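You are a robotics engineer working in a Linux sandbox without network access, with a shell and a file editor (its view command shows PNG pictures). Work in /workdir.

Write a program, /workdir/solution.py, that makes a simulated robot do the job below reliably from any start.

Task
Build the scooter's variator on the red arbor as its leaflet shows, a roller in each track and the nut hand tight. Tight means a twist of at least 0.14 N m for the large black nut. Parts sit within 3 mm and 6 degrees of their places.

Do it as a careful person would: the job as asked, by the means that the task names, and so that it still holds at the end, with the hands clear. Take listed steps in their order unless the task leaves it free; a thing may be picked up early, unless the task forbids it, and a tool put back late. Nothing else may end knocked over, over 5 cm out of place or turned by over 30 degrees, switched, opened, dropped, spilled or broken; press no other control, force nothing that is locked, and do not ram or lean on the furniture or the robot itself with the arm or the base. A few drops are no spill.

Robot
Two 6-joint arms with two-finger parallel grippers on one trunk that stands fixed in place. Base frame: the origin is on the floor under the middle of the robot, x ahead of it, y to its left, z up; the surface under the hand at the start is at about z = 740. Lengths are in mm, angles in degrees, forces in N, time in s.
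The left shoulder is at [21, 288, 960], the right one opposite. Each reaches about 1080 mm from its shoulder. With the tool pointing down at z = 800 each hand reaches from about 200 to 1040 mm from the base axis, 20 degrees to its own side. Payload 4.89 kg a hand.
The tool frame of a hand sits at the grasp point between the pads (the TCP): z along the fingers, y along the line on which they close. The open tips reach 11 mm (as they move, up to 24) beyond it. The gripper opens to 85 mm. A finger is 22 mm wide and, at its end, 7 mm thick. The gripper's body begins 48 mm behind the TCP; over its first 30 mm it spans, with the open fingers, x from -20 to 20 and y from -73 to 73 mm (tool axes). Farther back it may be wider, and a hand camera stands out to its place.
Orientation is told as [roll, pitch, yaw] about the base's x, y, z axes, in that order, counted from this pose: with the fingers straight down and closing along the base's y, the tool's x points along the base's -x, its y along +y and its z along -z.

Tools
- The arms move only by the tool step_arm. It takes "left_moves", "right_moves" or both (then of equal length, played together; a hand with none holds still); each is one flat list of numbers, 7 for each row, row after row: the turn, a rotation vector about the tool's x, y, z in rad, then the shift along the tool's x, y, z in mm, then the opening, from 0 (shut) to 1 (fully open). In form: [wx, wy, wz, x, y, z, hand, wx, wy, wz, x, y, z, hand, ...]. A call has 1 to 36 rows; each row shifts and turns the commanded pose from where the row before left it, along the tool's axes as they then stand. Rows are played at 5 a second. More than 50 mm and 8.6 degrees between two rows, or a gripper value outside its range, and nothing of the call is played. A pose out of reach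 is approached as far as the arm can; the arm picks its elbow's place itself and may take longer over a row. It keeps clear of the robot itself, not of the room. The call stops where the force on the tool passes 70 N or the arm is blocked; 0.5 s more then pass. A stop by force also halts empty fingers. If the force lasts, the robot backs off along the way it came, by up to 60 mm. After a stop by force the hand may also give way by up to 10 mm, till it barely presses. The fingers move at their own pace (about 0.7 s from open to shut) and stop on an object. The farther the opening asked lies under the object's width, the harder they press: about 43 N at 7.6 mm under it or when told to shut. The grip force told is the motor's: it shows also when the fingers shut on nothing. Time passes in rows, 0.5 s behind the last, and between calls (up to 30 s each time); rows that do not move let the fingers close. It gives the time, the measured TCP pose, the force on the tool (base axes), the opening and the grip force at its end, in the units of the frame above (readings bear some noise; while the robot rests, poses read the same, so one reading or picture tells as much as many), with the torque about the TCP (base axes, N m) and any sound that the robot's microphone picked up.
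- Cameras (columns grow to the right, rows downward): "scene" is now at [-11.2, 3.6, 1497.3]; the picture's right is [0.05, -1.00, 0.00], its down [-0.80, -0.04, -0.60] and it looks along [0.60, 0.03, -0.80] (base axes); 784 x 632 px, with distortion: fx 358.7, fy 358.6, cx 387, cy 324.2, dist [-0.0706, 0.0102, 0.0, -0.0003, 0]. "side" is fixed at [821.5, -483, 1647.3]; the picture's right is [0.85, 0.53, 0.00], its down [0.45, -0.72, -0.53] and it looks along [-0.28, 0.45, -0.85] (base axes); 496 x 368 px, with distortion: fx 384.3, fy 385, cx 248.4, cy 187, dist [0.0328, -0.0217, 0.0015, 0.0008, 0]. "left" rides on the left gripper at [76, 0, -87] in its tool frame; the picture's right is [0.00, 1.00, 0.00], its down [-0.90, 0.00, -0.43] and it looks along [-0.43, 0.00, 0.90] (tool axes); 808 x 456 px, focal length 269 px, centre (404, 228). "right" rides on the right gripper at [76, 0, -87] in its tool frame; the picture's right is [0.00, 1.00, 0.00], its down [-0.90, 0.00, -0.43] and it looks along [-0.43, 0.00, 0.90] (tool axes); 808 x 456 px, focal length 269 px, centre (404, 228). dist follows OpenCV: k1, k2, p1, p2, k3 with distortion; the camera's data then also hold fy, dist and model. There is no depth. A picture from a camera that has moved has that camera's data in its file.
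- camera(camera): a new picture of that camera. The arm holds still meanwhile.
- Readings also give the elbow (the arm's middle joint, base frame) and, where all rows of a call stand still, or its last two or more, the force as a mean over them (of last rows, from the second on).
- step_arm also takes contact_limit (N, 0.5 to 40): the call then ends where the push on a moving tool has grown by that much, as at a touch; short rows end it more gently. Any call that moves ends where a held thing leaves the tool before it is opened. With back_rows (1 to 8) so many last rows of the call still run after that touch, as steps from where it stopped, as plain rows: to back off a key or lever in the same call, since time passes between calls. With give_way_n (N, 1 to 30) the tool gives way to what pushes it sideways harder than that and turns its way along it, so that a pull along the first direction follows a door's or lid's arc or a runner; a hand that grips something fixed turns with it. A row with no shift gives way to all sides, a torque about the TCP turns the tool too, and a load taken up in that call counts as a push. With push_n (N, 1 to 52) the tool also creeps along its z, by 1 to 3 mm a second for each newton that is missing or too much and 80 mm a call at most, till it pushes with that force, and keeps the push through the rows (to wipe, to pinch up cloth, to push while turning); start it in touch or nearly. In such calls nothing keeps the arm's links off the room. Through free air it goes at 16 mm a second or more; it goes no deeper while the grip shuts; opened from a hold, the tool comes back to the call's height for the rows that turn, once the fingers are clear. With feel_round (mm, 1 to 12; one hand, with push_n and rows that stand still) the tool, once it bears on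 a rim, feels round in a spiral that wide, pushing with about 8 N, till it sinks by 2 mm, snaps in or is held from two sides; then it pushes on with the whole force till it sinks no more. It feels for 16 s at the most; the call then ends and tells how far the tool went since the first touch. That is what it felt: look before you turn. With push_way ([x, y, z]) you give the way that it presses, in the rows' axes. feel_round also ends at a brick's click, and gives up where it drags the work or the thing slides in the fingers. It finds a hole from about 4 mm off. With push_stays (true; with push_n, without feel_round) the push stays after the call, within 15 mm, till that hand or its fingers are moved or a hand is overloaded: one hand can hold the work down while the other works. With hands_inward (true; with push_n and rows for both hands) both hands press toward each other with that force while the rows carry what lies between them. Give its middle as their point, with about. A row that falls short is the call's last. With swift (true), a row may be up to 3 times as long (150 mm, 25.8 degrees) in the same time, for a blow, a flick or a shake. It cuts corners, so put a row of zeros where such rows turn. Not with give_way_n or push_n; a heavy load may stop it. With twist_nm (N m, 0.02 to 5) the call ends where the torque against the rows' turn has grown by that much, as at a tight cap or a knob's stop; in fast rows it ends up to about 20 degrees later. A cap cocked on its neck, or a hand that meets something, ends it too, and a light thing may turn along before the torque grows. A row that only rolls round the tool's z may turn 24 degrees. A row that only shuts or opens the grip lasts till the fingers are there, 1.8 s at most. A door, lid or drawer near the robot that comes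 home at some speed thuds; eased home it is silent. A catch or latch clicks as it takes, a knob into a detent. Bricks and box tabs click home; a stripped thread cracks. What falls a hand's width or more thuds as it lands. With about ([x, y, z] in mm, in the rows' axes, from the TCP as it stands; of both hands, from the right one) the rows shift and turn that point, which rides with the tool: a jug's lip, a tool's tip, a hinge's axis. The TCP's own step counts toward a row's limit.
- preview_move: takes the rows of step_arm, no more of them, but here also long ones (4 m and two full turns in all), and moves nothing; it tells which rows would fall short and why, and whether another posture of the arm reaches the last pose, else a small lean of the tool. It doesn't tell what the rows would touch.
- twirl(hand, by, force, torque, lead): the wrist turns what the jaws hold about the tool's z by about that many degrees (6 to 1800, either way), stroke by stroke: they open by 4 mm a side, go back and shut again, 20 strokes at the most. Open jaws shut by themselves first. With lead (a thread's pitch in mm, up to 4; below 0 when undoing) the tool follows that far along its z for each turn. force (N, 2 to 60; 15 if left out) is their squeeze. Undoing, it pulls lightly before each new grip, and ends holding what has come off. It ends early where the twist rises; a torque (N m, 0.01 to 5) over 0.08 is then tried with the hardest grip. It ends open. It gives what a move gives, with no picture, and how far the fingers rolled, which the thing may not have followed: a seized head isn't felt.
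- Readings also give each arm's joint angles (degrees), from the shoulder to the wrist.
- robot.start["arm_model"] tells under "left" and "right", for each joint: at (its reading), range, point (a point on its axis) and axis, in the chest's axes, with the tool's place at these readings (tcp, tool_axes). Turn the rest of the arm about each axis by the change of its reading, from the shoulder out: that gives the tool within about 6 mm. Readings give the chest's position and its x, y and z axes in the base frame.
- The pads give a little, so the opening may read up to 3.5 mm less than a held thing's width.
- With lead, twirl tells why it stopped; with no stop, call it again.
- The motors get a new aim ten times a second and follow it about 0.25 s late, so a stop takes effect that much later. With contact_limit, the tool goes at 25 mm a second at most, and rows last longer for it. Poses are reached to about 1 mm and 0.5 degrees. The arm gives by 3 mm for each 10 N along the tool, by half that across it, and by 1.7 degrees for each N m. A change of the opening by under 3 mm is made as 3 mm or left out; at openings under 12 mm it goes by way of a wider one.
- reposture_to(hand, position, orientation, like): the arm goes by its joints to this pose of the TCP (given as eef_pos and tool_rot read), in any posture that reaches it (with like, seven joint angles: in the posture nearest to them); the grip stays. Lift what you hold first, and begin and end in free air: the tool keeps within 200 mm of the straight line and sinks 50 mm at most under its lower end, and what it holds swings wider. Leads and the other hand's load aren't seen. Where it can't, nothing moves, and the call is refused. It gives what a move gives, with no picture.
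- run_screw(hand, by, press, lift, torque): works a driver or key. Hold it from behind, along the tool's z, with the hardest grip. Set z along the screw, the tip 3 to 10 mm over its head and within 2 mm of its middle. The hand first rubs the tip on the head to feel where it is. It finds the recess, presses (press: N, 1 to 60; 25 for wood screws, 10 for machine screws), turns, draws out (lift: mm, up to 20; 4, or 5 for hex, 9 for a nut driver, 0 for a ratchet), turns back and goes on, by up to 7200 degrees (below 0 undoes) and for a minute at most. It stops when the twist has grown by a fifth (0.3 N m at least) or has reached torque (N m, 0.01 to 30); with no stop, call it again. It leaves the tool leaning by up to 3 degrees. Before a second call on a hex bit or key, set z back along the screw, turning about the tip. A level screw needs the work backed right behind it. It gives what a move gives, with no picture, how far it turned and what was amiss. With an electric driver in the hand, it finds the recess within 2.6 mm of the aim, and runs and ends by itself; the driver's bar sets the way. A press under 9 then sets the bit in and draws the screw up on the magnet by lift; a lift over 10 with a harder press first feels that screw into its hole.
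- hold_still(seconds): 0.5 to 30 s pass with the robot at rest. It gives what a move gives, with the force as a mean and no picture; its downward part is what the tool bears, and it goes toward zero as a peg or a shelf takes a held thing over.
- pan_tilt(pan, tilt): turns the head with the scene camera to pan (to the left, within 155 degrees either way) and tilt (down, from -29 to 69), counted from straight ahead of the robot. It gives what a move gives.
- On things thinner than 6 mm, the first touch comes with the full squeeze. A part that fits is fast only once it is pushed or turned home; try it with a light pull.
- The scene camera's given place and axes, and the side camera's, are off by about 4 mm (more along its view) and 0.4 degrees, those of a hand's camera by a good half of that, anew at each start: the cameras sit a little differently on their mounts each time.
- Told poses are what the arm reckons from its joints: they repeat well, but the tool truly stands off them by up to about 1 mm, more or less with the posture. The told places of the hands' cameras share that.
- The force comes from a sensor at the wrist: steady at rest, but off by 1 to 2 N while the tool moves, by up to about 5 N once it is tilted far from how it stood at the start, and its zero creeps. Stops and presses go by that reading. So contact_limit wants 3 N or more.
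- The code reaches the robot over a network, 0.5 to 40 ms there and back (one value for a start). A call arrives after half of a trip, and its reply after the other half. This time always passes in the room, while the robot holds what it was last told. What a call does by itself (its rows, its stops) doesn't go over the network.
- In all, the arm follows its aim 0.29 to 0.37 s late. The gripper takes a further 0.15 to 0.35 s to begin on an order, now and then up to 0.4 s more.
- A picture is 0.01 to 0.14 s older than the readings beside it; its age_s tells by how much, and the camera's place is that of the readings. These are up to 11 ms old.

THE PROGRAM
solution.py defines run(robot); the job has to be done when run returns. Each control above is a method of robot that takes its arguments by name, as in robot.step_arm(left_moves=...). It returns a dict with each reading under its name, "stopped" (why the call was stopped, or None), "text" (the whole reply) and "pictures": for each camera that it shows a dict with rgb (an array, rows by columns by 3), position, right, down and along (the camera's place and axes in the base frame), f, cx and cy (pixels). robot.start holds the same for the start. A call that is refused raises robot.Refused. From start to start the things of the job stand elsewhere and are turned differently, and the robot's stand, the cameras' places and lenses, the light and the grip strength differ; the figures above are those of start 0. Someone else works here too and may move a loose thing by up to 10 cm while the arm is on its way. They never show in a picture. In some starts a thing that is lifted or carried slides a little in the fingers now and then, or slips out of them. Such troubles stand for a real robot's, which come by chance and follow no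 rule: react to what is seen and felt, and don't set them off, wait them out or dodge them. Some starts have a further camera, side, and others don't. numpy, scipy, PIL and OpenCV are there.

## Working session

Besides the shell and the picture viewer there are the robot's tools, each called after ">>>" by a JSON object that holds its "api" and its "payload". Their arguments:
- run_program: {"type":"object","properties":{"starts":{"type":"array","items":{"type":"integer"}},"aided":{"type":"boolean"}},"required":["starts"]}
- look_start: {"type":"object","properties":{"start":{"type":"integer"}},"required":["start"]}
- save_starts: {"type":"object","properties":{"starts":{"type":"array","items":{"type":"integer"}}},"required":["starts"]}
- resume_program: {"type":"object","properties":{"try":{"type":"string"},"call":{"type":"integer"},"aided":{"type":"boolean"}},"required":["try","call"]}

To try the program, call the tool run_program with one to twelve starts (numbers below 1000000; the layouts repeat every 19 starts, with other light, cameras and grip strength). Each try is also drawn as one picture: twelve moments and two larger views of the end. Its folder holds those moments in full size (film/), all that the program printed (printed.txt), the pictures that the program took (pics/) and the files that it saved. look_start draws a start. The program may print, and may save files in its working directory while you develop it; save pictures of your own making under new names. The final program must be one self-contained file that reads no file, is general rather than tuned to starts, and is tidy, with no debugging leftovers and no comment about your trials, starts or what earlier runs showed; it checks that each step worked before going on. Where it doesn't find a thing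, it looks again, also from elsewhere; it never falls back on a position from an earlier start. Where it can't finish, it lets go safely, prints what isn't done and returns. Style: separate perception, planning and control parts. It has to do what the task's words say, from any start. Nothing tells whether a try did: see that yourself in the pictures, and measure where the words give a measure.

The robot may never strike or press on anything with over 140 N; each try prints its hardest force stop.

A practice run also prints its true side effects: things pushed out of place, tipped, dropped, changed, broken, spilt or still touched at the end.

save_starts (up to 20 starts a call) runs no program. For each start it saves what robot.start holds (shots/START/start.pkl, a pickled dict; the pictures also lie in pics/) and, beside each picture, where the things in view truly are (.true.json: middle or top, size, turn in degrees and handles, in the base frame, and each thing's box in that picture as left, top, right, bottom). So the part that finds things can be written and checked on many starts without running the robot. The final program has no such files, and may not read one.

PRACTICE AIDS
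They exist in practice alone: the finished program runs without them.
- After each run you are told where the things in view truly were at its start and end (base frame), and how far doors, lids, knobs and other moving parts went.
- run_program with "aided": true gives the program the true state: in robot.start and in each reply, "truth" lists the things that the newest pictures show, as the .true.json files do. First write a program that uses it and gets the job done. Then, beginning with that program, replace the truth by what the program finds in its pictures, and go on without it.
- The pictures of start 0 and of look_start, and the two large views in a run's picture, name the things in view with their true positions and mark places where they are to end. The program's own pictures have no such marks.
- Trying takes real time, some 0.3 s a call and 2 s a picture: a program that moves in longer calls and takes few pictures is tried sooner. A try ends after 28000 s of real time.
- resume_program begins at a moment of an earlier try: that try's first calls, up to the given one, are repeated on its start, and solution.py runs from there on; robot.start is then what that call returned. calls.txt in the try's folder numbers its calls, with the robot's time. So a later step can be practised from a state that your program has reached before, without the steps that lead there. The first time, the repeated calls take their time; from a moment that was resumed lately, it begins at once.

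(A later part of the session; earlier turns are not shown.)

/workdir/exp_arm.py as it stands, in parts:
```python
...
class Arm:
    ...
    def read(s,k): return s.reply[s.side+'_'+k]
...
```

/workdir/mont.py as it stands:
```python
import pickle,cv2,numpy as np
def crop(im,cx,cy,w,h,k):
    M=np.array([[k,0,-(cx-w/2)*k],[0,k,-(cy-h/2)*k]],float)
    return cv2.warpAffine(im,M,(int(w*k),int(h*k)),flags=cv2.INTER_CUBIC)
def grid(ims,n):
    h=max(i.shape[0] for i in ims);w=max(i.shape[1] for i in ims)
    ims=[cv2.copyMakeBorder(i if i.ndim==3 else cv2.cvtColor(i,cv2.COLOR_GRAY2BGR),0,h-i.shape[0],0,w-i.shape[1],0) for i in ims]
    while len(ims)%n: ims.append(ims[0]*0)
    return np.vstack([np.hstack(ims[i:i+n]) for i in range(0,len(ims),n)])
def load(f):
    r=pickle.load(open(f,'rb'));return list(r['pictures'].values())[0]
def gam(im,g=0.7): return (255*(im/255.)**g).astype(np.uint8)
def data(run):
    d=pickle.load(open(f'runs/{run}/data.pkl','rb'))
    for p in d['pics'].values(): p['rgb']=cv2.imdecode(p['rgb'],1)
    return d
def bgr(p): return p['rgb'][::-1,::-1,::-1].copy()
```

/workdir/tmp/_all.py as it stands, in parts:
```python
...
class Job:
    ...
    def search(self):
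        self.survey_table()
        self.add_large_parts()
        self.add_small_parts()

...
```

```bash
cd /workdir; cat src/f_hand.py; cat dev_tail.py x_drop.py
```

```text
# =============================================================================
# Control: one hand
# =============================================================================

TOUCHED, SLIPPED = "as much as was asked", "left the tool"
TWIST_REACHED, CAME_OFF = "torque asked for", "come off"


class Setback(Exception):
    """Something did not go as planned; a fresh look and another try may mend it."""


class GiveUp(Exception):
    """The job cannot be finished."""


class Hand:
    """Moves one hand, keeps track of its commanded pose and of what it holds."""

    def __init__(self, robot, side):
        self.robot, self.side, self.reply = robot, side, robot.start
        self.arm = Arm(robot.start, side)
        self.aim = np.zeros(6)
        self.aim = self.pose
        self.opening = self.width
        self.mount, self.wood_hue = np.zeros(6), 0.0
        self.hold, self.held_width, self.first_view = None, 0.0, None

    @property
    def width(self):
        return self.reply[self.side + "_grip_width"]

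    @property
    def pose(self):
        roll, pitch, yaw = self.reply[self.side + "_tool_rot"]
        return make_pose(self.reply[self.side + "_eef_pos"], self.aim[3] + wrap(yaw - self.aim[3]), pitch, roll)

    @property
    def held(self):
        return self.hold.carried_to(self.pose)

    @property
    def grips(self):
        """Whether the fingers press on something as wide as what they are to hold."""
        return self.reply[self.side + "_grip_force"] > 4 and abs(self.width - self.held_width) < 3.5

    def play(self, way, **options):
        """Sends the poses of a way as rows; gives the reason if the call was stopped."""
        rows = []
        for a, b in zip([self.aim, *way], way):
            axes = tool_axes(a)
            rows += [*Rotation.from_matrix(axes.T @ tool_axes(b)).as_rotvec(), *((b - a)[:3] @ axes),
                     min(self.opening / 85, 1.0)]
        self.reply = self.robot.step_arm(**{self.side + "_moves": [float(v) for v in rows]}, **options)
        stop = self.reply["stopped"] or ""
        self.aim = way[-1]
        if stop:
            self.aim = at_height(self.aim, self.pose[2]) if TOUCHED in stop else self.arm.unwound([self.pose])[0]
        return stop

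    def settle_aim(self):
        """Takes over where the tool has come to be, as far as that is beyond its usual play."""
        miss, play = self.pose - self.aim, np.array([0.9, 0.9, 0.9, 0.45, 0.45, 0.45])
        self.aim = self.aim + miss - np.clip(miss, -play, play)

    def follow(self, way, **options):
        """Goes along a way in free air, or up to a touch if one is asked for; makes sure of its load."""
        trail = [self.aim]
        for first in range(0, len(way), 36):
            trail += way[first:first + 36]
            stop = self.play(way[first:first + 36], **options)
            strayed = np.abs(self.pose - self.aim).max() > 8
            if not options:
                self.settle_aim()
            if self.hold and (SLIPPED in stop or not self.grips):
                name = self.hold.shape.name
                self.play([self.aim] * 3)
                self.hold = self.hold if self.grips else None
                raise Setback(f"the {name} has slipped")
            if TOUCHED in stop:
                return
            if stop or strayed:
                self.back_off(trail)
                raise Setback(f"the {self.side} arm did not get there")

    def back_off(self, trail):
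        """Goes a few rows back the way it came."""
        reached = int(np.argmin(np.linalg.norm(np.array(trail) - self.aim, axis=1)))
        back = [self.aim, *trail[max(reached - 5, 0):max(reached, 1)][::-1]]
        self.play([pose for a, b in zip(back, back[1:]) for pose in straight(a, b, 20)][:36])
        self.settle_aim()

    def move(self, goal, step=30):
        self.follow(straight(self.aim, goal, step))

    def rise(self, by):
        self.move(shifted(self.aim, by * UP), 15)

    def line_up(self, goal):
        """Moves to a pose and takes out what the finger tips then stand off to the side."""
        self.move(goal)
        for _ in range(2):
            miss = (self.pose[:3] - goal[:3] + 22 * (tool_axes(self.pose) - tool_axes(goal))[:, 2]) * [1, 1, 0]
            if np.abs(miss).max() < 0.55:
                return
            self.aim = shifted(goal, miss)
            self.move(goal)

    def feel_down(self, z, step=3.0, limit=4.5):
        """Sinks to a height or till it touches; tells by how much it fell short."""
        if self.aim[2] > z:
            self.follow(straight(self.aim, at_height(self.aim, z), step), contact_limit=limit)
        return self.pose[2] - z

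    def set_fingers(self, opening):
        self.opening = max(opening, 0.0)
        self.play([self.aim] * 3)

    def pinch(self, width, squeeze, press):
        """Closes the fingers on a thing of a known width, aiming deeper by press; tells whether they hold it."""
        self.held_width = width
        if press:
            self.play([shifted(self.aim, -press * UP)])
        self.set_fingers(width - squeeze)
        held = self.grips
        self.held_width = self.width
        return held

    def let_go(self, slack):
        self.hold = None
        self.set_fingers(self.held_width + slack)

    def look(self):
        self.play([self.aim])
        picture = self.robot.camera(camera=self.side)["pictures"][self.side]
        return View(picture, self.pose, self.width, self.mount, self.wood_hue)

    def twirl(self, by, **options):
        """Turns what lies between the fingers; gives the reason if it stopped early."""
        self.hold = None
        self.reply = self.robot.twirl(hand=self.side, by=by, **options)
        self.aim, self.opening = self.arm.unwound([self.pose])[0], self.width
        return self.reply["stopped"] or ""


# ---- development only
import pickle, time, traceback, sys
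np.set_printoptions(suppress=True,legacy='1.25',linewidth=200)
SPENT={};CALLS=[];LOG=[];TRACE=[];TRUTH={}
def note(*a): TRACE.append('#%d '%len(LOG)+' '.join(str(x) for x in a))
class Recorder:
    def __init__(s,robot): s.robot=robot;s.start=robot.start;s.Refused=robot.Refused
    def __getattr__(s,name):
        def call(**kw):
            t0=time.time();r=getattr(s.robot,name)(**kw);SPENT[name]=SPENT.get(name,0)+time.time()-t0
            q={k:v for k,v in r.items() if k not in('text','pictures','arm_model')}
            if name=='camera': q['pictures']={k:{**p,'rgb':None} for k,p in r['pictures'].items()};TRUTH['now']=r.get('truth') or []
            else: q.pop('truth',None)
            LOG.append((name,kw,q))
            if r.get('stopped') and 'as much as was asked' not in r['stopped']: note('  STOP',r['stopped'][:110])
            return r
        return call
def show(x,truth=True):
    if isinstance(x,Thing):
        t=min(TRUTH.get('now') or [None],key=lambda t:t and np.linalg.norm(t['centre']-x.place))
        tt=''
        if truth and t and np.linalg.norm(t['centre']-x.place)<25: tt=' ~%s%s y%d t%d'%(t['name'][-9:],(x.place-t['centre']).round(1).tolist(),t['yaw'],t['tilt'])
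        return '<%s %s y%.1f l%.1f s%.2f%s>'%(x.shape.name.split()[-1],x.place.round(1).tolist(),x.yaw,x.lean,x.support,tt)
    if isinstance(x,Grasp): return '{%s %s w%.0f/%.0f c%.1f f%d}'%(x.side[0],x.pose.round(1).tolist()[:5],x.width,x.opening,x.cost,x.flip)
    if isinstance(x,Shape): return x.name.split()[-1]
    if isinstance(x,np.ndarray): return str(x.round(1).tolist())
    if isinstance(x,(list,tuple)): return '['+' '.join(show(y) for y in x)+']'
    if isinstance(x,float): return '%.1f'%x
    if isinstance(x,(View,Job,Hand,Stack)): return ''
    return str(x)
def traced(owner,name,args=True,extra=None):
    f=owner[name] if isinstance(owner,dict) else getattr(owner,name)
    def g(*a,**k):
        if args=='before': note(name,show(a[1:]))
        r=f(*a,**k)
        if args!='before': note(' ',name,show(a[1:2]) if args else '','->',show(r),extra(r,*a) if extra else '')
        return r
    if isinstance(owner,dict): owner[name]=g
    else: setattr(owner,name,g)
G=globals()
for n in('do_step','pick','put_down','survey_table'): traced(Job,n,'before')
traced(Job,'examine');traced(Job,'check_hold',False,lambda r,j:show(j.hand.held))
traced(Job,'find_fixtures',False,lambda r,j:show([*j.stack.arbors.values(),j.board,*j.loose])+show([h.mount for h in j.hands.values()]))
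traced(Hand,'feel_down',True,lambda r,h,*a:'%s F%s w%.1f'%(show(h.pose),h.reply[h.side+'_force'],h.width))
traced(Hand,'pinch',True,lambda r,h,*a:'%s w%.1f g%.1f F%s'%(a,h.width,h.reply[h.side+'_grip_force'],h.reply[h.side+'_force']) if not r else '')
traced(Hand,'twirl',True,lambda r,h,*a:'%s %s'%(show(h.pose),h.reply.get('fingers rolled')))
traced(G,'in_fingers',False,lambda r,t,v,*a:'w%.1f in tool %s'%(v.width,show(r.seen_from(v.pose).place)))
traced(G,'read_stack',False,lambda r,st,shape,vs,side:show(st.parts[shape]+(st.parts[CUP] if shape is ROLLER else st.parts[PLATE] if shape is SLIDE else [])))
_look=Hand.look
def look(s):
    v=_look(s);v.tag=(len(LOG),s.side,v.pose,v.width);v.hand=s;return v
Hand.look=look
def plain(x):
    if isinstance(x,View): return ('#view',*x.tag,x.hand.mount,x.hand.wood_hue)
    if isinstance(x,Thing): return ('#thing',x.shape.name,x.place,x.axes,x.support,x.evidence)
    if isinstance(x,Shape): return ('#shape',x.name)
    if isinstance(x,Stack): return ('#stack',plain(list(x.arbors.values())),plain(x.things[1:]))
    if isinstance(x,Survey): return None
    if isinstance(x,(list,tuple)): return [plain(y) for y in x]
    return x
def kept(name):
    f=G[name]
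    def g(*a,**k):
        p=plain(a);r=f(*a,**k);CALLS.append((len(LOG),name,p,{n:plain(v) for n,v in k.items()},plain(r)));return r
    G[name]=g
traced(G,'stray_on_stack',False)
traced(G,'propped',False)
for n in('stray_on_stack','propped','recognised','in_fingers','still_in_fingers','read_stack'): kept(n)
_sv=Survey.__init__
def _svi(s,views): _sv(s,views);CALLS.append((len(LOG),'Survey',[plain(views)],{},None))
Survey.__init__=_svi
_init=Setback.__init__
def _noted(s,*a): note('SETBACK',*a);_init(s,*a)
Setback.__init__=_noted
_run=run
def run(robot):
    t0=time.time();c0=time.process_time()
    try: _run(Recorder(robot))
    except Exception: print(traceback.format_exc()[-150:]);note(traceback.format_exc())
    finally:
        open('trace.txt','w').write('\n'.join(TRACE)+'\n')
        pickle.dump(({k:v for k,v in robot.start.items() if k!='pictures'},LOG,CALLS),open('log.pkl','wb'))
        print('calls',len(LOG),'real %.0f cpu %.0f'%(time.time()-t0,time.process_time()-c0),{k[:3]:round(v) for k,v in SPENT.items()},'setbacks',sum('SETBACK' in l for l in TRACE))

# ---- development only: lets parts fall on purpose
import random
DROP={'plan':None,'armed':False}
KINDS={FACE:.3,SHIM:0,SLEEVE:.4,CUP:.3,ROLLER:.22,PLATE:.5,SLIDE:.4,GEAR:.6,WASHER:.6,NUT:.7}
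_put_in=Job.put_in
def put_in(self):
    if DROP['plan'] is None:
        DROP['rng']=random.Random(str(self.hand.robot.start['left_eef_pos'])+SALT);DROP['plan']={}
    s=self.hand.hold.shape
    if DROP['plan'].get(s,0)<min(2,LEAFLET[s].count) and DROP['rng'].random()<KINDS[s]:
        DROP['plan'][s]=DROP['plan'].get(s,0)+1;DROP['armed']=True
    return _put_in(self)
Job.put_in=put_in
_play=Hand.play
def play(self,way,**o):
    if not DROP['armed']: return _play(self,way,**o)
    DROP['armed']=False
    k=DROP['rng'].randrange(0,max(len(way)-1,1));way=(list(way)+[way[-1]]*3)[:min(k+4,36)];rows=[]
    for i,(a,b) in enumerate(zip([self.aim,*way],way)):
        axes=tool_axes(a)
        rows+=[*Rotation.from_matrix(axes.T@tool_axes(b)).as_rotvec(),*((b-a)[:3]@axes),(self.opening if i<k else self.held_width+4)/85]
    self.reply=self.robot.step_arm(**{self.side+'_moves':[float(v) for v in rows]});self.aim=way[-1]
    self.opening,op=self.held_width+4,self.opening;_play(self,[self.aim]*2);self.opening=op
    note('DROP',self.hold.shape.name,k,show(self.pose));print('drop',self.hold.shape.name.split()[-1],end='; ')
    return 'left the tool'
Hand.play=play
SALT='a'
```

```bash
cd /workdir; cat src/g_job.py
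```

```text
# =============================================================================
# Control: the job
# =============================================================================

SURVEY_HEIGHT = TABLE + 300
SURVEY_ROWS = {"left": (150, 380), "right": (-100, -320)}
ARBOR_ROOM = 125


class Job:
    """Finds the parts and puts them on the arbor, checking each step."""

    def __init__(self, robot):
        self.hands = {side: Hand(robot, side) for side in SIDES}
        self.hand = self.hands["right"]
        self.survey = self.stack = self.board = None
        self.clutter = np.zeros(MAP_SIZE, np.float32)
        self.surveys = 0
        self.loose = []            # the parts that lie about
        self.dead_ends = []        # spots that have proved to be no part
        self.blocked = []          # grasps that met something or did not hold
        self.last_place = None     # where a missing part was last
        self.unchecked = False     # whether the stack may have changed since it was last looked at
        self.tight = False

    # ---- what is known

    @property
    def things(self):
        return [*self.stack.things, self.board, *self.loose]

    def terrain(self, without=None):
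        return Terrain([thing for thing in self.things if thing and thing is not without], self.clutter)

    def missing(self, shapes=LEAFLET):
        return [shape for shape in shapes
                if sum(thing.shape is shape for thing in self.loose + self.stack.things) < LEAFLET[shape].count]

    # ---- getting about

    def travel(self, goal, opening=None):
        hand = self.hand
        width = max(hand.width, opening or 0)
        way = route(hand.arm, self.terrain(), hand.aim, goal, width, hand.hold)
        if opening is not None and hand.aim[2] < way[0][2] - 1:
            hand.follow(way[:1])
            way = way[1:]
        hand.opening = hand.opening if opening is None else opening
        hand.follow(way)

    def park(self):
        hand = self.hand
        rest = make_pose([430, 520 * hand.arm.outward, TABLE + 360])
        if apart(hand.aim, rest) > 5:
            if self.stack:
                self.travel(rest)
            else:
                hand.move(at_height(hand.aim, max(hand.aim[2], SURVEY_HEIGHT)))
                hand.move(rest, 42)

    def use(self, side):
        """Makes a hand the working one, with the other out of its way."""
        if side != self.hand.side:
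            self.park()
            self.hand = self.hands[side]
        return self.hand

    def look_round(self, point, count=2):
        """Close pictures of a point from several sides, by the working hand unless the other sees it better."""
        terrain, views = self.terrain(), []
        plans = {side: viewpoints(hand.arm, terrain, point, hand.aim, count) for side, hand in self.hands.items()}
        hand = self.use(min(SIDES, key=lambda side: plans[side][1] + 0.6 * (side != self.hand.side)))
        for pose in plans[hand.side][0]:
            self.travel(pose, opening=85)
            views.append(hand.look())
        return views

    # ---- finding things

    def survey_table(self):
        """Pictures of the whole table from high above, each time from somewhat other places."""
        dx, dy, yaw = [(0, 0, 0), (-70, 60, 20), (-35, -70, -20), (-100, 0, 0)][self.surveys % 4]
        views = []
        for side in sorted(SIDES, key=lambda s: s != self.hand.side):
            hand, own = self.use(side), []
            for k, y in enumerate(SURVEY_ROWS[side][::-1]):
                for x in (480, 660, 840)[::1 - 2 * k]:
                    pose = make_pose([x + dx, y + dy, SURVEY_HEIGHT], yaw)
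                    if self.stack and not own:
                        self.travel(pose, opening=85)
                    hand.opening = 85
                    hand.move(pose, 42)
                    own.append(hand.look())
            if not self.stack:
                hand.mount = mount_from_pads(own[:3])
                for view in own:
                    view.remount(hand.mount)
            views.append((hand, own))
        self.survey = Survey([view for _, own in views for view in own])
        self.surveys += 1
        for hand, own in views:
            hand.wood_hue = float(np.median([view.wood_hue for view in own]))

    def find_fixtures(self):
        """Finds the arbor and the roller board, and measures the arbor and the camera of each hand."""
        for _ in range(4):
            self.survey_table()
            arbor = self.survey.arbor()
            self.board = self.survey.board()
            if arbor and self.board:
                break
        else:
            raise GiveUp("the arbor or the roller board was not found")
        self.stack = Stack({side: arbor for side in SIDES})
        self.last_place = arbor.place
        self.add_large_parts()
        for side in sorted(SIDES, key=lambda s: s != self.hand.side):
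            hand, views = self.use(side), []
            for yaw in (-110, 0, 110):
                self.travel(hand.arm.unwound([make_pose(arbor.point(0, 0, ARBOR.height + 26), yaw)])[0], opening=85)
                views.append(hand.look())
            rough = located(ARBOR, views, arbor.place, TABLE, 8)
            hand.mount, self.stack.arbors[side] = mount_and_arbor(views, hand.mount, rough)
        if apart(*(arbor.place for arbor in self.stack.arbors.values())) > 3:
            raise GiveUp("the two hands do not agree on where the arbor is")

    def add_large_parts(self):
        self.loose += self.survey.large_parts(self.missing(LARGE), self.things)
        self.clutter = self.survey.clutter(self.things)

    def examine(self, place, shapes, without=None):
        """Looks closely at a place for one of the shapes."""
        levels = self.terrain(without).levels(place)
        views = self.look_round(np.array([place[0], place[1], max(levels) + 8]))
        covers = [thing for thing in self.things
                  if thing is not without and thing.shape is not BOARD and apart(thing.place, place) < 130]
        if not views:
            return None
        return (recognised(shapes, views, place, levels, covers, former=without)
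                or propped(shapes if without else self.missing(shapes), views, place, levels, covers))

    def add_small_parts(self, patience=8):
        """Looks at the survey's spots, the most promising first, till no small part is missing."""
        pegs = [self.board.point(*peg) for peg in PEGS]
        spots = self.survey.small_spots(self.things)
        if self.missing((SHIM, WASHER)):
            spots = [spot for spot in spots if all(apart(spot.place, peg) > 20 for peg in pegs)]
            spots += [Spot(peg[:2], np.array(HUES[WASHER]), 4.0) for peg in pegs]
        while patience and (wanted := self.missing(HUES)):
            spot = max((s for s in spots if any(s.hue_gap(shape) < 0.7 for shape in wanted)),
                       key=lambda s: self.promise(s, wanted), default=None)
            if spot is None:
                break
            spots.remove(spot)
            self.dead_ends.append(spot.place)
            on_peg = any(apart(spot.place, peg) < 1 for peg in pegs)
            thing = self.examine(spot.place, (SHIM, WASHER) if on_peg else [s for s in HUES if spot.hue_gap(s) < 0.7])
            if thing and thing.shape in wanted and all(apart(thing.place, t.place) > 10 for t in self.loose):
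                self.dead_ends.pop()
                self.loose.append(thing)
                spots = [s for s in spots if apart(s.place, thing.place) > 14]
            else:
                patience -= 1
        if not self.missing(HUES):
            self.dead_ends += [s.place for s in spots if all(apart(s.place, p) > 12 for p in self.dead_ends)]
        self.clutter = self.survey.clutter(self.things)

    def promise(self, spot, wanted):
        return (spot.merit - 2.5 * min(spot.hue_gap(shape) for shape in wanted)
                - apart(spot.place, self.last_place) / 500 - apart(spot.place, self.hand.aim) / 1000
                - 1.5 * sum(apart(spot.place, place) < 12 for place in self.dead_ends))

    def search(self):
        self.survey_table()
        self.add_large_parts()
        self.add_small_parts()

    def take_stock(self):
        """Finds all the parts before any is covered by the stack."""
        if self.surveys == 1:
            self.add_small_parts(patience=4)
            if self.missing():
                self.search()

    def inspected(self, thing):
        """Measures a loose part anew."""
        found = self.examine(thing.place, [thing.shape], without=thing)
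        self.loose.remove(thing)
        if found is None:
            self.last_place = thing.place
            raise Setback(f"the {thing.shape.name} is not where it was")
        self.loose.append(found.plain())
        return self.loose[-1]

    # ---- taking and putting down

    def untried(self, grasps):
        """The grasps unlike any that has failed, those of the working hand being preferred."""
        def fresh(g):
            return all(apart(g.pose, b.pose) > 6 or np.abs(wrap(g.pose[3:] - b.pose[3:])).max() > 16
                       or abs(g.width - b.width) > 2 for b in self.blocked)
        return sorted(filter(fresh, grasps), key=lambda g: g.cost + 0.7 * (g.side != self.hand.side))

    def take_hold(self, grasp):
        """Closes the fingers; if they meet the corners of a faceted part, it takes that by its flats instead."""
        hand, step = self.hand, LEAFLET[grasp.thing.shape]
        held = hand.pinch(grasp.width, step.squeeze, grasp.press)
        if held and hand.width > step.flats + 0.9 and abs(grasp.thing.seen_from(hand.pose).axes[2, 2]) > 0.98:
            poses = np.array([rolled(grasp.pose, by) for by in (-22.5, 22.5)])
            costs = hand.arm.strain(poses) + self.terrain(grasp.thing).crowding(hand.arm, poses, grasp.opening, grasp.width)
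            if np.isfinite(costs.min()):
                hand.set_fingers(grasp.opening)
                hand.move(rolled(hand.aim, (-22.5, 22.5)[costs.argmin()]))
                held = hand.pinch(grasp.width, step.squeeze, 0)
        return held

    def pick(self, grasp):
        hand, thing = self.use(grasp.side), grasp.thing
        self.travel(shifted(grasp.pose, 42 * UP), opening=grasp.opening)
        covers = [t for t in self.things if t is not thing and t.shape is not BOARD and apart(t.place, thing.place) < 130]
        now = refined(thing, [hand.look()], [0.7, 0.7, 0.1, 0.1, 0.1, 1], covers=covers, reaches=(2, 1.5))
        if now.support < 0.3:
            self.blocked.append(grasp)
            raise Setback(f"the {thing.shape.name} is not to be seen under the hand")
        goal = shifted(grasp.pose, now.place - thing.place)
        hand.line_up(at_height(goal, hand.aim[2]))
        if hand.feel_down(goal[2]) > 2.5 or not self.take_hold(grasp):
            hand.set_fingers(grasp.opening)
            hand.rise(40)
            self.blocked.append(grasp)
            raise Setback(f"the fingers did not get hold of the {thing.shape.name}")
        view = hand.first_view = hand.look()
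        twist = 0 if thing.shape is PLATE else view.pose[3] - goal[3]
        hand.hold = in_fingers(replace(now, axes=thing.axes), view, twist).seen_from(view.pose)
        self.loose.remove(thing)
        self.last_place = thing.place
        hand.rise(thing.shape.height if thing.foot > TABLE + 30 else 20)

    def check_hold(self):
        """Looks at the carried part; tells how far it has slid in the fingers."""
        hand = self.hand
        view, before = hand.look(), hand.hold
        hand.hold = still_in_fingers(hand.held, view, hand.first_view).seen_from(view.pose)
        swing = Rotation.from_matrix(hand.hold.axes @ before.axes.T).magnitude()
        return float(np.linalg.norm(hand.hold.place - before.place)), np.degrees(swing)

    def put_down(self, flip=0.0):
        """Sets the held part on a free place of the table."""
        hand = self.hand
        attitude = flipped(hand.held, hand.pose[3], flip)
        places = free_places(self.survey, self.things, hand.aim)
        for way_up in (attitude.settled(), attitude):
            goal = table_pose(hand.arm, self.terrain(), places, hand.hold, way_up, hand.held_width)
            if goal is not None:
                break
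        else:
            raise GiveUp(f"there is no room to put the {hand.hold.shape.name} down")
        self.last_place = goal
        self.travel(shifted(goal, 22 * UP))
        hand.feel_down(goal[2] - 3, step=2.0, limit=3.5)
        self.loose.append(hand.held)
        hand.let_go(14)
        hand.rise(35)
        return self.loose[-1]

    def move_aside(self, thing):
        """Brings a small part, just measured, to a free place and, if it can, upright."""
        arms = [hand.arm for hand in self.hands.values()]
        grasps = self.untried(moving_grasps(thing, arms, self.terrain(thing)))
        if not grasps:
            self.blocked.clear()
            raise Setback(f"there is no way to take the {thing.shape.name}")
        self.pick(grasps[0])
        return self.put_down(grasps[0].flip)

    def small_parts_near(self, place, within, without=None):
        near = [t for t in self.loose if t.shape not in LARGE and t is not without and apart(t.place, place) < within]
        return sorted(near, key=lambda t: apart(t.place, place))

    def clear_arbor(self):
        """Takes away the small parts that the pulley face would cover or put out of reach."""
        while near := [t for t in self.small_parts_near(self.stack.arbor.place, ARBOR_ROOM)
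                       if t.shape in (SLIDE, SLEEVE, NUT) or apart(t.place, self.stack.arbor.place) < 90]:
            self.move_aside(self.inspected(near[-1]))

    def take(self, shape):
        """Picks up a part so that it can go on the arbor, first making room or setting it upright."""
        for _ in range(3):
            if any(thing.shape is shape for thing in self.loose):
                break
            self.search()
        else:
            raise GiveUp(f"no {shape.name} was found")
        thing = min((t for t in self.loose if t.shape is shape), key=lambda t: apart(t.place, self.stack.arbor.place))
        arms = {side: hand.arm for side, hand in self.hands.items()}
        for _ in range(6):
            thing = self.inspected(thing)
            on_top = self.small_parts_near(thing.place, shape.radius) if shape in LARGE else []
            grasp = next((g for g in self.untried(mounting_grasps(thing, arms.values(), self.terrain(thing)))
                          if seat_pose(arms[g.side], thing.seen_from(g.pose), self.stack.free_seats(shape, g.side))), None)
            if on_top:
                self.move_aside(self.inspected(on_top[0]))
            elif grasp and (grasp.cost < 6 or shape not in TUMBLING):
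                return self.pick(grasp)
            elif shape not in TUMBLING:
                self.blocked.clear()
                raise Setback(f"there is no way to take the {shape.name}")
            else:
                thing = self.move_aside(thing)
        raise Setback(f"the {shape.name} could not be set ready")

    # ---- building

    def over_seat(self):
        """The held part's seat, the pose at which it is let go, and the one from which it is lowered."""
        hand = self.hand
        shape, tip = hand.hold.shape, self.stack.arbors[hand.side].point(0, 0, ARBOR.height)
        found = seat_pose(hand.arm, hand.hold, self.stack.free_seats(shape, hand.side))
        if found is None:
            raise Setback(f"the {shape.name} cannot be brought to its seat as it is held")
        goal, seat = found
        above = 24 if shape in (ROLLER, SLIDE) else tip[2] + 8 - seat.foot
        return seat, at_height(goal, max(goal[2] + LEAFLET[shape].drop, tip[2] - 46)), shifted(goal, above * UP)

    def lower_in(self, seat, goal):
        """Feels the held part down to its depth, trying round about wherever it catches."""
        hand = self.hand
        step, centre, least, nudges = LEAFLET[seat.shape], goal, np.inf, []
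        gentle = seat.shape in (ROLLER, SLIDE, PLATE, NUT)
        while (short := hand.feel_down(goal[2], step=2.0 if gentle else 3.5)) > step.enough:
            if short < least - 4:
                centre, least, nudges = hand.aim, short, list(step.nudges)
            if not nudges:
                raise Setback(f"the {seat.shape.name} does not go in")
            x, y, yaw = nudges.pop(0)
            hand.rise(4)
            aside = shifted(at_height(centre, hand.aim[2]), turn("z", seat.yaw) @ [x, y, 0])
            hand.line_up(aside + [0, 0, 0, yaw, 0, 0])

    def screw_nut_on(self):
        for _ in range(4):
            if TWIST_REACHED in self.hand.twirl(900, force=20, torque=HAND_TIGHT, lead=THREAD_PITCH):
                self.tight = True
                return

    def screw_nut_off(self, nut):
        """Takes a nut that sits badly off the thread again."""
        hand = self.hand
        grasps = mounting_grasps(replace(nut, axes=turn("z", nut.yaw)), [hand.arm], self.terrain(nut))
        if not grasps:
            raise GiveUp("the nut sits badly and is out of reach")
        self.tight, self.unchecked = False, True
        self.travel(shifted(grasps[0].pose, 30 * UP), opening=grasps[0].opening)
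        hand.feel_down(grasps[0].pose[2])
        self.loose.remove(nut)
        if any(CAME_OFF in hand.twirl(-900, force=20, torque=1.0, lead=-THREAD_PITCH) for _ in range(4)):
            hand.pinch(LEAFLET[NUT].width, LEAFLET[NUT].squeeze, 0)
            hand.hold = grasps[0].thing.seen_from(grasps[0].pose)
        hand.rise(30)

    def put_in(self):
        """Brings the held part to its seat and lets it go there."""
        hand = self.hand
        shape, self.unchecked = hand.hold.shape, True
        self.last_place = self.stack.arbor.place
        self.travel(self.over_seat()[2])
        slid, swung = self.check_hold()
        if slid > 4 or swung > 6:
            raise Setback(f"the {shape.name} has slid in the fingers")
        seat, goal, above = self.over_seat()
        hand.line_up(above)
        try:
            self.lower_in(seat, goal)
            if shape is NUT:
                self.screw_nut_on()
            else:
                hand.let_go(5.5 if shape is ROLLER else 8 if shape is SLIDE else 11)
        finally:
            hand.move(at_height(hand.aim, above[2] + 5), 12)

    def check_stack(self, shape):
        """Looks which seats of a kind of part are taken; if a part is amiss, it looks again from all sides."""
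        middle = self.stack.arbor.point(0, 0, LEAFLET[shape].foot + 10)
        elsewhere = [t for t in self.loose if t.shape is not shape or t.foot < TABLE + 45]
        for count in (2, 4):
            views = self.look_round(middle, count)
            astray = read_stack(self.stack, shape, views, self.hand.side)
            self.loose = list(elsewhere)
            if sum(t.shape is shape for t in self.things) == LEAFLET[shape].count and not astray:
                break
        else:
            stray = best_of([t for t in (*astray, stray_on_stack(self.stack, shape, views, self.hand.side)) if t], 0)
            if stray and self.missing([shape]):
                self.loose.append(stray)
        self.unchecked = False

    def do_step(self, shape):
        """Puts all parts of one kind on the arbor; after a setback it looks again and goes on from there."""
        setbacks = 0
        while True:
            try:
                if self.hand.hold:
                    self.put_down()
                if self.unchecked:
                    self.check_stack(shape)
                if len(self.stack.parts[shape]) == LEAFLET[shape].count:
                    return
                if shape is FACE:
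                    self.take_stock()
                    self.clear_arbor()
                if shape is NUT and (on_thread := self.small_parts_near(self.stack.arbor.place, 5)):
                    self.screw_nut_off(on_thread[0])
                else:
                    self.take(shape)
                    self.put_in()
            except Setback as why:
                setbacks += 1
                if setbacks > 7 + LEAFLET[shape].count:
                    raise GiveUp(str(why)) from why

    def build(self):
        self.park()
        self.hand = self.hands["left"]
        self.find_fixtures()
        for shape in LEAFLET:
            self.do_step(shape)

    def finish(self):
        """Puts down what is still held, and takes the hands away."""
        for action in (lambda: self.hand.hold and self.put_down(), self.park):
            try:
                action()
            except (Setback, GiveUp) as why:
                print("While clearing up:", why)

    def undone(self):
        left = [shape.name for shape, step in LEAFLET.items()
                if not self.stack or len(self.stack.parts[shape]) < step.count]
        return left + ([] if self.tight else ["tightening the nut"])


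def run(robot):
    job = Job(robot)
    try:
        job.build()
    except (GiveUp, Setback, robot.Refused) as why:
        print("Stopped:", why)
    job.finish()
    print("Not done: " + ", ".join(job.undone()) if job.undone() else "The variator is built and its nut is hand tight.")
```

```bash
cd /workdir; cat rl.py tr.sh pv.py t26.py lj.py; ls runs
```

```text
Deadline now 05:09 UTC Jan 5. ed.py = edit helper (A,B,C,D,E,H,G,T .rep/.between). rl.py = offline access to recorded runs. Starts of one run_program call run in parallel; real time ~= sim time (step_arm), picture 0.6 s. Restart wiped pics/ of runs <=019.
019 (aided): start13 complete; start0 washer slipped onto board, couldn't regrip; start1 rollers 'do not go in'.
020: washer CAN be pinched on a flat top if tips touch it (press 0..8); shim NOT with pitch 0 (rides up/lost at lift). Rings are octagon-like in collision (25.2..26.9, 28.8..30.4). lg.py RUN a-b prints calls. x_ring.py = experiment tail.
022: 0,1,3,4 complete; 2 failed (slide could not be set upright); 13 = shim exp
022: shim on flat can't be pinched at any pitch (pad collision = box +-11, tip+0.4). Undo twirl stop: 'it has come off its thread and is still held'. Face slipped twice when gripped ~10deg off hub's corners -> regrip on flats.
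Mover: once per run in ~half the starts, any loose thing (mv.py RUN lists). t20.py = flip grasp test. Ideas not done: shim recovery by dragging to a board corner / table edge.
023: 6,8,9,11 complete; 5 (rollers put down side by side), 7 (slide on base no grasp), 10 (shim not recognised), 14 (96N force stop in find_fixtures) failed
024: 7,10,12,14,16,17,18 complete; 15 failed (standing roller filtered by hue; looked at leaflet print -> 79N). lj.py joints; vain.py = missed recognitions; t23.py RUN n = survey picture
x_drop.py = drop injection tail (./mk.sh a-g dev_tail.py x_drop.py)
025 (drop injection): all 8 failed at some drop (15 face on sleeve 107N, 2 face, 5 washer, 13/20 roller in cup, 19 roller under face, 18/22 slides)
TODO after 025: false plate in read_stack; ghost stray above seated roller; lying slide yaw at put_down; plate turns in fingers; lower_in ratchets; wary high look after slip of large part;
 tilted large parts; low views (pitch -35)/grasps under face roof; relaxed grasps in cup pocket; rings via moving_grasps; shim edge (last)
# offline access to a recorded run:  R=Run('019_start1'); R.call(n) -> (name,args,kw,result); R.view(n)
from dev import *
import os
M=use()
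SH={v.name:v for v in vars(M).values() if isinstance(v,M.Shape)}
class Run:
    def __init__(s,run):
        s.dir=glob.glob('runs/%s*'%run)[0] if not os.path.isdir('runs/'+run) else 'runs/'+run
        s.start,s.log,s.calls=pickle.load(open(s.dir+'/log.pkl','rb'));s.cache={}
    def truth(s,n):
        while s.log[n-1][0]!='camera': n-=1
        return s.log[n-1][2].get('truth') or []
    def rgb(s,n,side):
        fs=sorted((f for f in glob.glob(s.dir+'/pics/*.png') if '/000_' not in f),key=lambda f:int(f.split('/')[-1].split('_')[0]))
        f=fs[sum(c[0]=='camera' for c in s.log[:n])-1];assert side in f
        return cv2.imread(f)[...,::-1]
    def un(s,x):
        if isinstance(x,tuple) and x and isinstance(x[0],str):
            if x[0]=='#view':
                _,n,side,pose,w,mount,hue=x
                if n not in s.cache:
                    if len(s.cache)>24: s.cache.clear()
                    p=dict(s.log[n-1][2]['pictures'][side]);p['rgb']=s.rgb(n,side);s.cache[n]=v=M.View(p,pose,w,mount,hue);v.n=n;v.side=side
                return s.cache[n]
            if x[0]=='#thing': return M.Thing(SH[x[1]],*x[2:])
            if x[0]=='#shape': return SH[x[1]]
            if x[0]=='#stack':
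                st=M.Stack(dict(zip(M.SIDES,s.un(x[1]))))
                for t in s.un(x[2]): st.parts[t.shape].append(t)
                return st
        if isinstance(x,list): return [s.un(y) for y in x]
        return x
    def get(s,c): return c[1],s.un(c[2]),{k:s.un(v) for k,v in c[3].items()},s.un(c[4])
    def call(s,n,name=None): return s.get(min((c for c in s.calls if name in(None,c[1])),key=lambda c:abs(c[0]-n)))
    def each(s,name): 
        for c in s.calls:
            if c[1]==name: yield (c[0],*s.get(c)[1:])
def near_truth(R,n,p):
    t=min(R.truth(n) or [None],key=lambda t:t and np.linalg.norm(t['centre']-p));return t
#!/bin/bash
# tr.sh RUN from to [width] [exclude]
grep -v "${5:-feel_down\|pinch\|in_fingers\|propped  -> None}" runs/$1/trace.txt | awk -F'[# ]' "\$2>=$2 && \$2<=$3" | cut -c1-${4:-170}
# pv.py RUN:n[:x,y,z] ...  crops of the pictures at (or before) call n
from rl import *
ims=[];Rs={}
W=int(os.environ.get('W',300))
for a in sys.argv[1:]:
    r,n,*p=a.split(':');n=int(n);R=Rs.setdefault(r,Run(r))
    while R.log[n-1][0]!='camera': n-=1
    side=R.log[n-1][1]['camera'];pic=dict(R.log[n-1][2]['pictures'][side]);pic['rgb']=R.rgb(n,side)
    q=R.log[n-2][2];pose=make_pose(q[side+'_eef_pos'],*q[side+'_tool_rot'][::-1])
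    v=View(pic,pose,q[side+'_grip_width'])
    c=eval(p[0]) if p else (404,228)
    ims.append(draw(v,[],c,W,W,max(1,round(450/W)) if W<=225 else 1.5,'%s #%d y%d'%(r[-4:],n,pose[3])))
write(ims,int(os.environ.get('N',3)))
from rl import *
def shown_through(thing, others, views):
    values=[np.zeros(0)]
    for view, other in product(views, others):
        outline = carried(other.outline(view, [o for o in others if o is not other]), other.axes, other.place)
        hidden = thing.shape.hides(thing.local(outline[:, :3]), thing.local(view.place))
        values.append(edge_support(view, outline[hidden]))
    v=np.concatenate(values);return (v.mean() if len(v) else 0),len(v),(v-0.33).sum()
order=list(LEAFLET);res={}
got=[]
_s=M.sought
def s2(*a,**k): r=_s(*a,**k);got.append(r);return r
M.sought=s2
for r in sys.argv[1:]:
    R=Run(r);last={}
    for c in R.calls:
        if c[1]=='read_stack': last[c[2][1][1]]=c
    for name,c in last.items():
        _,(st,shape,vs,side),_,_=R.get(c)
        for present,sh in((1,shape),(0,order[(order.index(shape)+1)%10])):
            if sh is FACE and not present: continue
            got.clear();read_stack(st,sh,vs,side)
            others=[t for t in st.things if t.shape is not sh]
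            for t in got:
                if t.shape is sh: res.setdefault((sh.name,present),[]).append((t.support,t.evidence,*shown_through(t,others,vs)))
for k,v in sorted(res.items()):
    v=np.array(v);print(k,'sup %.2f..%.2f'%(v[:,0].min(),v[:,0].max()),'ev %.0f..%.0f'%(v[:,1].min(),v[:,1].max()),'thru %.2f..%.2f n%d..%d ev %.0f..%.0f'%(v[:,2].min(),v[:,2].max(),v[:,3].min(),v[:,3].max(),v[:,4].min(),v[:,4].max()))
import sys,pickle,glob
import numpy as np
d=glob.glob('runs/%s'%sys.argv[1])[0]
start,log,calls=pickle.load(open(d+'/log.pkl','rb'))
for spec in sys.argv[2:]:
    a,_,b=spec.partition('-')
    for n in range(int(a),int(b or a)+1):
        name,kw,r=log[n-1]
        side='left' if 'left_moves' in kw or 'left' in (kw.get('hand'),kw.get('camera')) else 'right'
        if name=='camera':continue
        m=np.array(kw.get(side+'_moves',[0]*7)).reshape(-1,7)
        if len(m)==1 and abs(m[0,:6]).max()<1e-6: continue
        print(n,side[0],len(m),r[side+'_eef_pos'],r[side+'_tool_rot'],'F',r[side+'_force'],'J',r[side+'_joint angles'],'E',r[side+'_elbow'],(r.get('stopped') or '')[:160])
002_start0
003_start0
004_start0
005_start0
005_start14
005_start3
005_start8
006_start1
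006_start13
006_start2
006_start5
006_start9
007_start0
008_start0
009_start0
010_start0
011_start0
012_start0
013_start0
014_start0
015_start0
016_start0
017_start0
018_start1
019_start0
019_start1
019_start13
020_start1
020_start13
021_start0
021_start1
021_start13
021_start2
021_start3
021_start4
022_start0
022_start1
022_start13
022_start2
022_start3
022_start4
023_start10
023_start11
023_start14
023_start5
023_start6
023_start7
023_start8
023_start9
024_start10
024_start12
024_start14
024_start15
024_start16
024_start17
024_start18
024_start7
025_start13
025_start15
025_start18
025_start19
025_start2
025_start20
025_start22
025_start5
```

```bash
cd /workdir; cat dev.py; sed -i "s/'ev %.0f..%.0f'%(v\[:,1\].min(),v\[:,1\].max())/'diff %.2f..%.2f'%((v[:,0]-v[:,2]).min(),(v[:,0]-v[:,2]).max())/" t26.py; time python3 t26.py 024_start10 024_start12 024_start14 024_start16 024_start17 024_start18 024_start7 025_start18 025_start22 025_start5
```

```text
import sys,glob,pickle,time
from mont import *
def use(*mods):
    src=''.join(open(f).read() for f in sorted(glob.glob('src/*.py')) if not mods or f[4] in mods)
    open('tmp/_all.py','w').write(src)
    sys.path.insert(0,'tmp'); sys.modules.pop('_all',None)
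    import _all
    sys._getframe(1).f_globals.update({k:v for k,v in vars(_all).items() if not k.startswith('__')})
    return _all
def draw(view,outlines,centre,w=120,h=None,k=4,text=None,g=0.7):
    h=h or w
    c=view.pixels(np.array(centre,float)) if len(centre)==3 else np.array(centre,float)
    im=gam(crop(view.rgb[...,::-1].astype(np.uint8).copy(),c[0],c[1],w,h,k),g)
    for o,col in zip(outlines,[(0,0,255),(0,255,0),(255,0,255),(255,255,0)]*9):
        for q in view.pixels(o[:,:3]):
            cv2.circle(im,tuple(((q-c+[w/2,h/2])*k*4).round().astype(int)),3,col,-1,cv2.LINE_AA,2)
    im=im[::-1,::-1].copy()
    if text: cv2.putText(im,text,(4,14),0,0.45,(0,255,255),1)
    return im
def views(run):
    d=data(run);V=sys.modules['_all'].View
    class D(dict):
        def __missing__(s,n):
            p=d['pics'][n];s[n]=V(p,p['pose'],p['width'],p.get('mount',np.zeros(6)));s[n].truth=p.get('truth');return s[n]
    r=D();r.names=list(d['pics']);r.d=d;return r
def state(f): return pickle.load(open('runs/'+f,'rb'))
def out(t,v,covers=()): return sys.modules['_all'].carried(t.outline(v,covers),t.axes,t.place)
def write(ims,n=3,f='a'): cv2.imwrite('tmp/%s.png'%f,grid(ims,n))
('copper shim', 0) sup 0.55..0.73 diff -0.05..0.07 thru 0.54..0.78 n26..74 ev 8..26
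('copper shim', 1) sup 0.69..0.77 diff -0.01..0.10 thru 0.59..0.74 n44..70 ev 18..26
('drive sleeve', 0) sup 0.12..0.17 diff -0.55..-0.31 thru 0.47..0.67 n155..184 ev 26..60
('drive sleeve', 1) sup 0.57..0.68 diff 0.40..0.56 thru 0.09..0.17 n159..181 ev -41..-26
('gold washer', 0) sup 0.18..0.27 diff -0.53..-0.32 thru 0.57..0.72 n8..74 ev 2..25
('gold washer', 1) sup 0.22..0.76 diff -0.25..0.58 thru 0.16..0.47 n51..158 ev -9..22
('nut', 0) sup 0.23..0.28 diff -0.43..-0.18 thru 0.41..0.70 n72..156 ev 13..31
('nut', 1) sup 0.59..0.69 diff 0.40..0.51 thru 0.15..0.21 n87..100 ev -18..-12
('pulley face', 1) sup 0.73..0.82 diff 0.68..0.76 thru 0.04..0.07 n243..262 ev -73..-66
('ramp plate', 0) sup 0.35..0.42 diff -0.20..-0.13 thru 0.53..0.58 n1411..1537 ev 295..367
('ramp plate', 1) sup 0.45..0.74 diff -0.06..0.61 thru 0.12..0.51 n1450..1502 ev -301..269
('roller', 0) sup 0.25..0.49 diff -0.55..-0.04 thru 0.53..0.93 n5..18 ev 2..8
('roller', 1) sup 0.47..0.70 diff -0.15..0.70 thru 0.00..0.83 n0..12 ev -3..2
('roller cup', 0) sup 0.09..0.12 diff -0.61..-0.45 thru 0.55..0.70 n698..780 ev 169..277
('roller cup', 1) sup 0.59..0.63 diff 0.44..0.50 thru 0.12..0.16 n427..497 ev -98..-74
('slide piece', 0) sup 0.19..0.37 diff -0.31..-0.09 thru 0.34..0.60 n83..173 ev 2..36
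('slide piece', 1) sup 0.21..0.70 diff -0.21..0.59 thru 0.06..0.49 n113..299 ev -67..46
('starter gear', 0) sup 0.14..0.20 diff -0.52..-0.12 thru 0.32..0.66 n183..497 ev -4..92
('starter gear', 1) sup 0.61..0.68 diff 0.48..0.58 thru 0.08..0.14 n179..205 ev -49..-35
real	2m32.164s
user	2m31.995s
sys	0m0.456s
```

```bash
cd /workdir; cat > t27.py <<'E'
import glob,re,sys
for f in sorted(glob.glob('runs/02[2-9]*/trace.txt')+glob.glob('runs/0[3-9]*/trace.txt')):
    if sys.argv[1:] and not any(a in f for a in sys.argv[1:]): continue
    L=open(f).read().split('\n');i=0
    while i<len(L):
        if 'check_hold' in L[i]:
            name=re.search(r'<(\w+)',L[i]).group(1);j=i+1;s=[]
            while j<len(L) and 'feel_down' in L[j]:
                s.append(re.search(r'-> (\S+)',L[j]).group(1));j+=1
            if len(s)>1: print(f[5:-10],L[i].split()[0],name,' '.join(s))
            i=j
        else: i+=1
E
python3 t27.py
```

```text
022_start0 #650 piece 13.6 13.6 13.6 -0.2
022_start3 #252 sleeve 20.5 -0.1
023_start11 #601 plate 10.1 12.2 15.9 12.4 14.7 17.0 10.1 10.2 12.7 0.3
023_start11 #673 piece 13.2 13.6 13.2 0.2
023_start6 #641 piece 13.8 -0.0
023_start8 #305 sleeve 13.6 13.1 12.9 10.8
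023_start8 #668 piece 13.2 13.1 13.0 13.2 -0.2
024_start14 #434 sleeve 50.5 0.8
024_start14 #1031 nut 8.5 -0.1
024_start16 #237 sleeve 48.4 0.5
024_start17 #232 shim 37.2 41.5 -0.3
025_start18 #1032 piece 6.0 4.6 4.7 4.4 4.1 4.5 6.4 3.5 3.6
025_start22 #805 plate 6.2 9.3 10.5 14.3 17.2 21.5 10.5 12.7 17.0 19.2 6.2 10.6 12.5 18.0 22.0 25.1 24.2 21.8 22.0 21.9 23.9
025_start22 #1092 piece 13.0 13.4 13.1 0.1
025_start5 #253 shim 42.7 37.8
```

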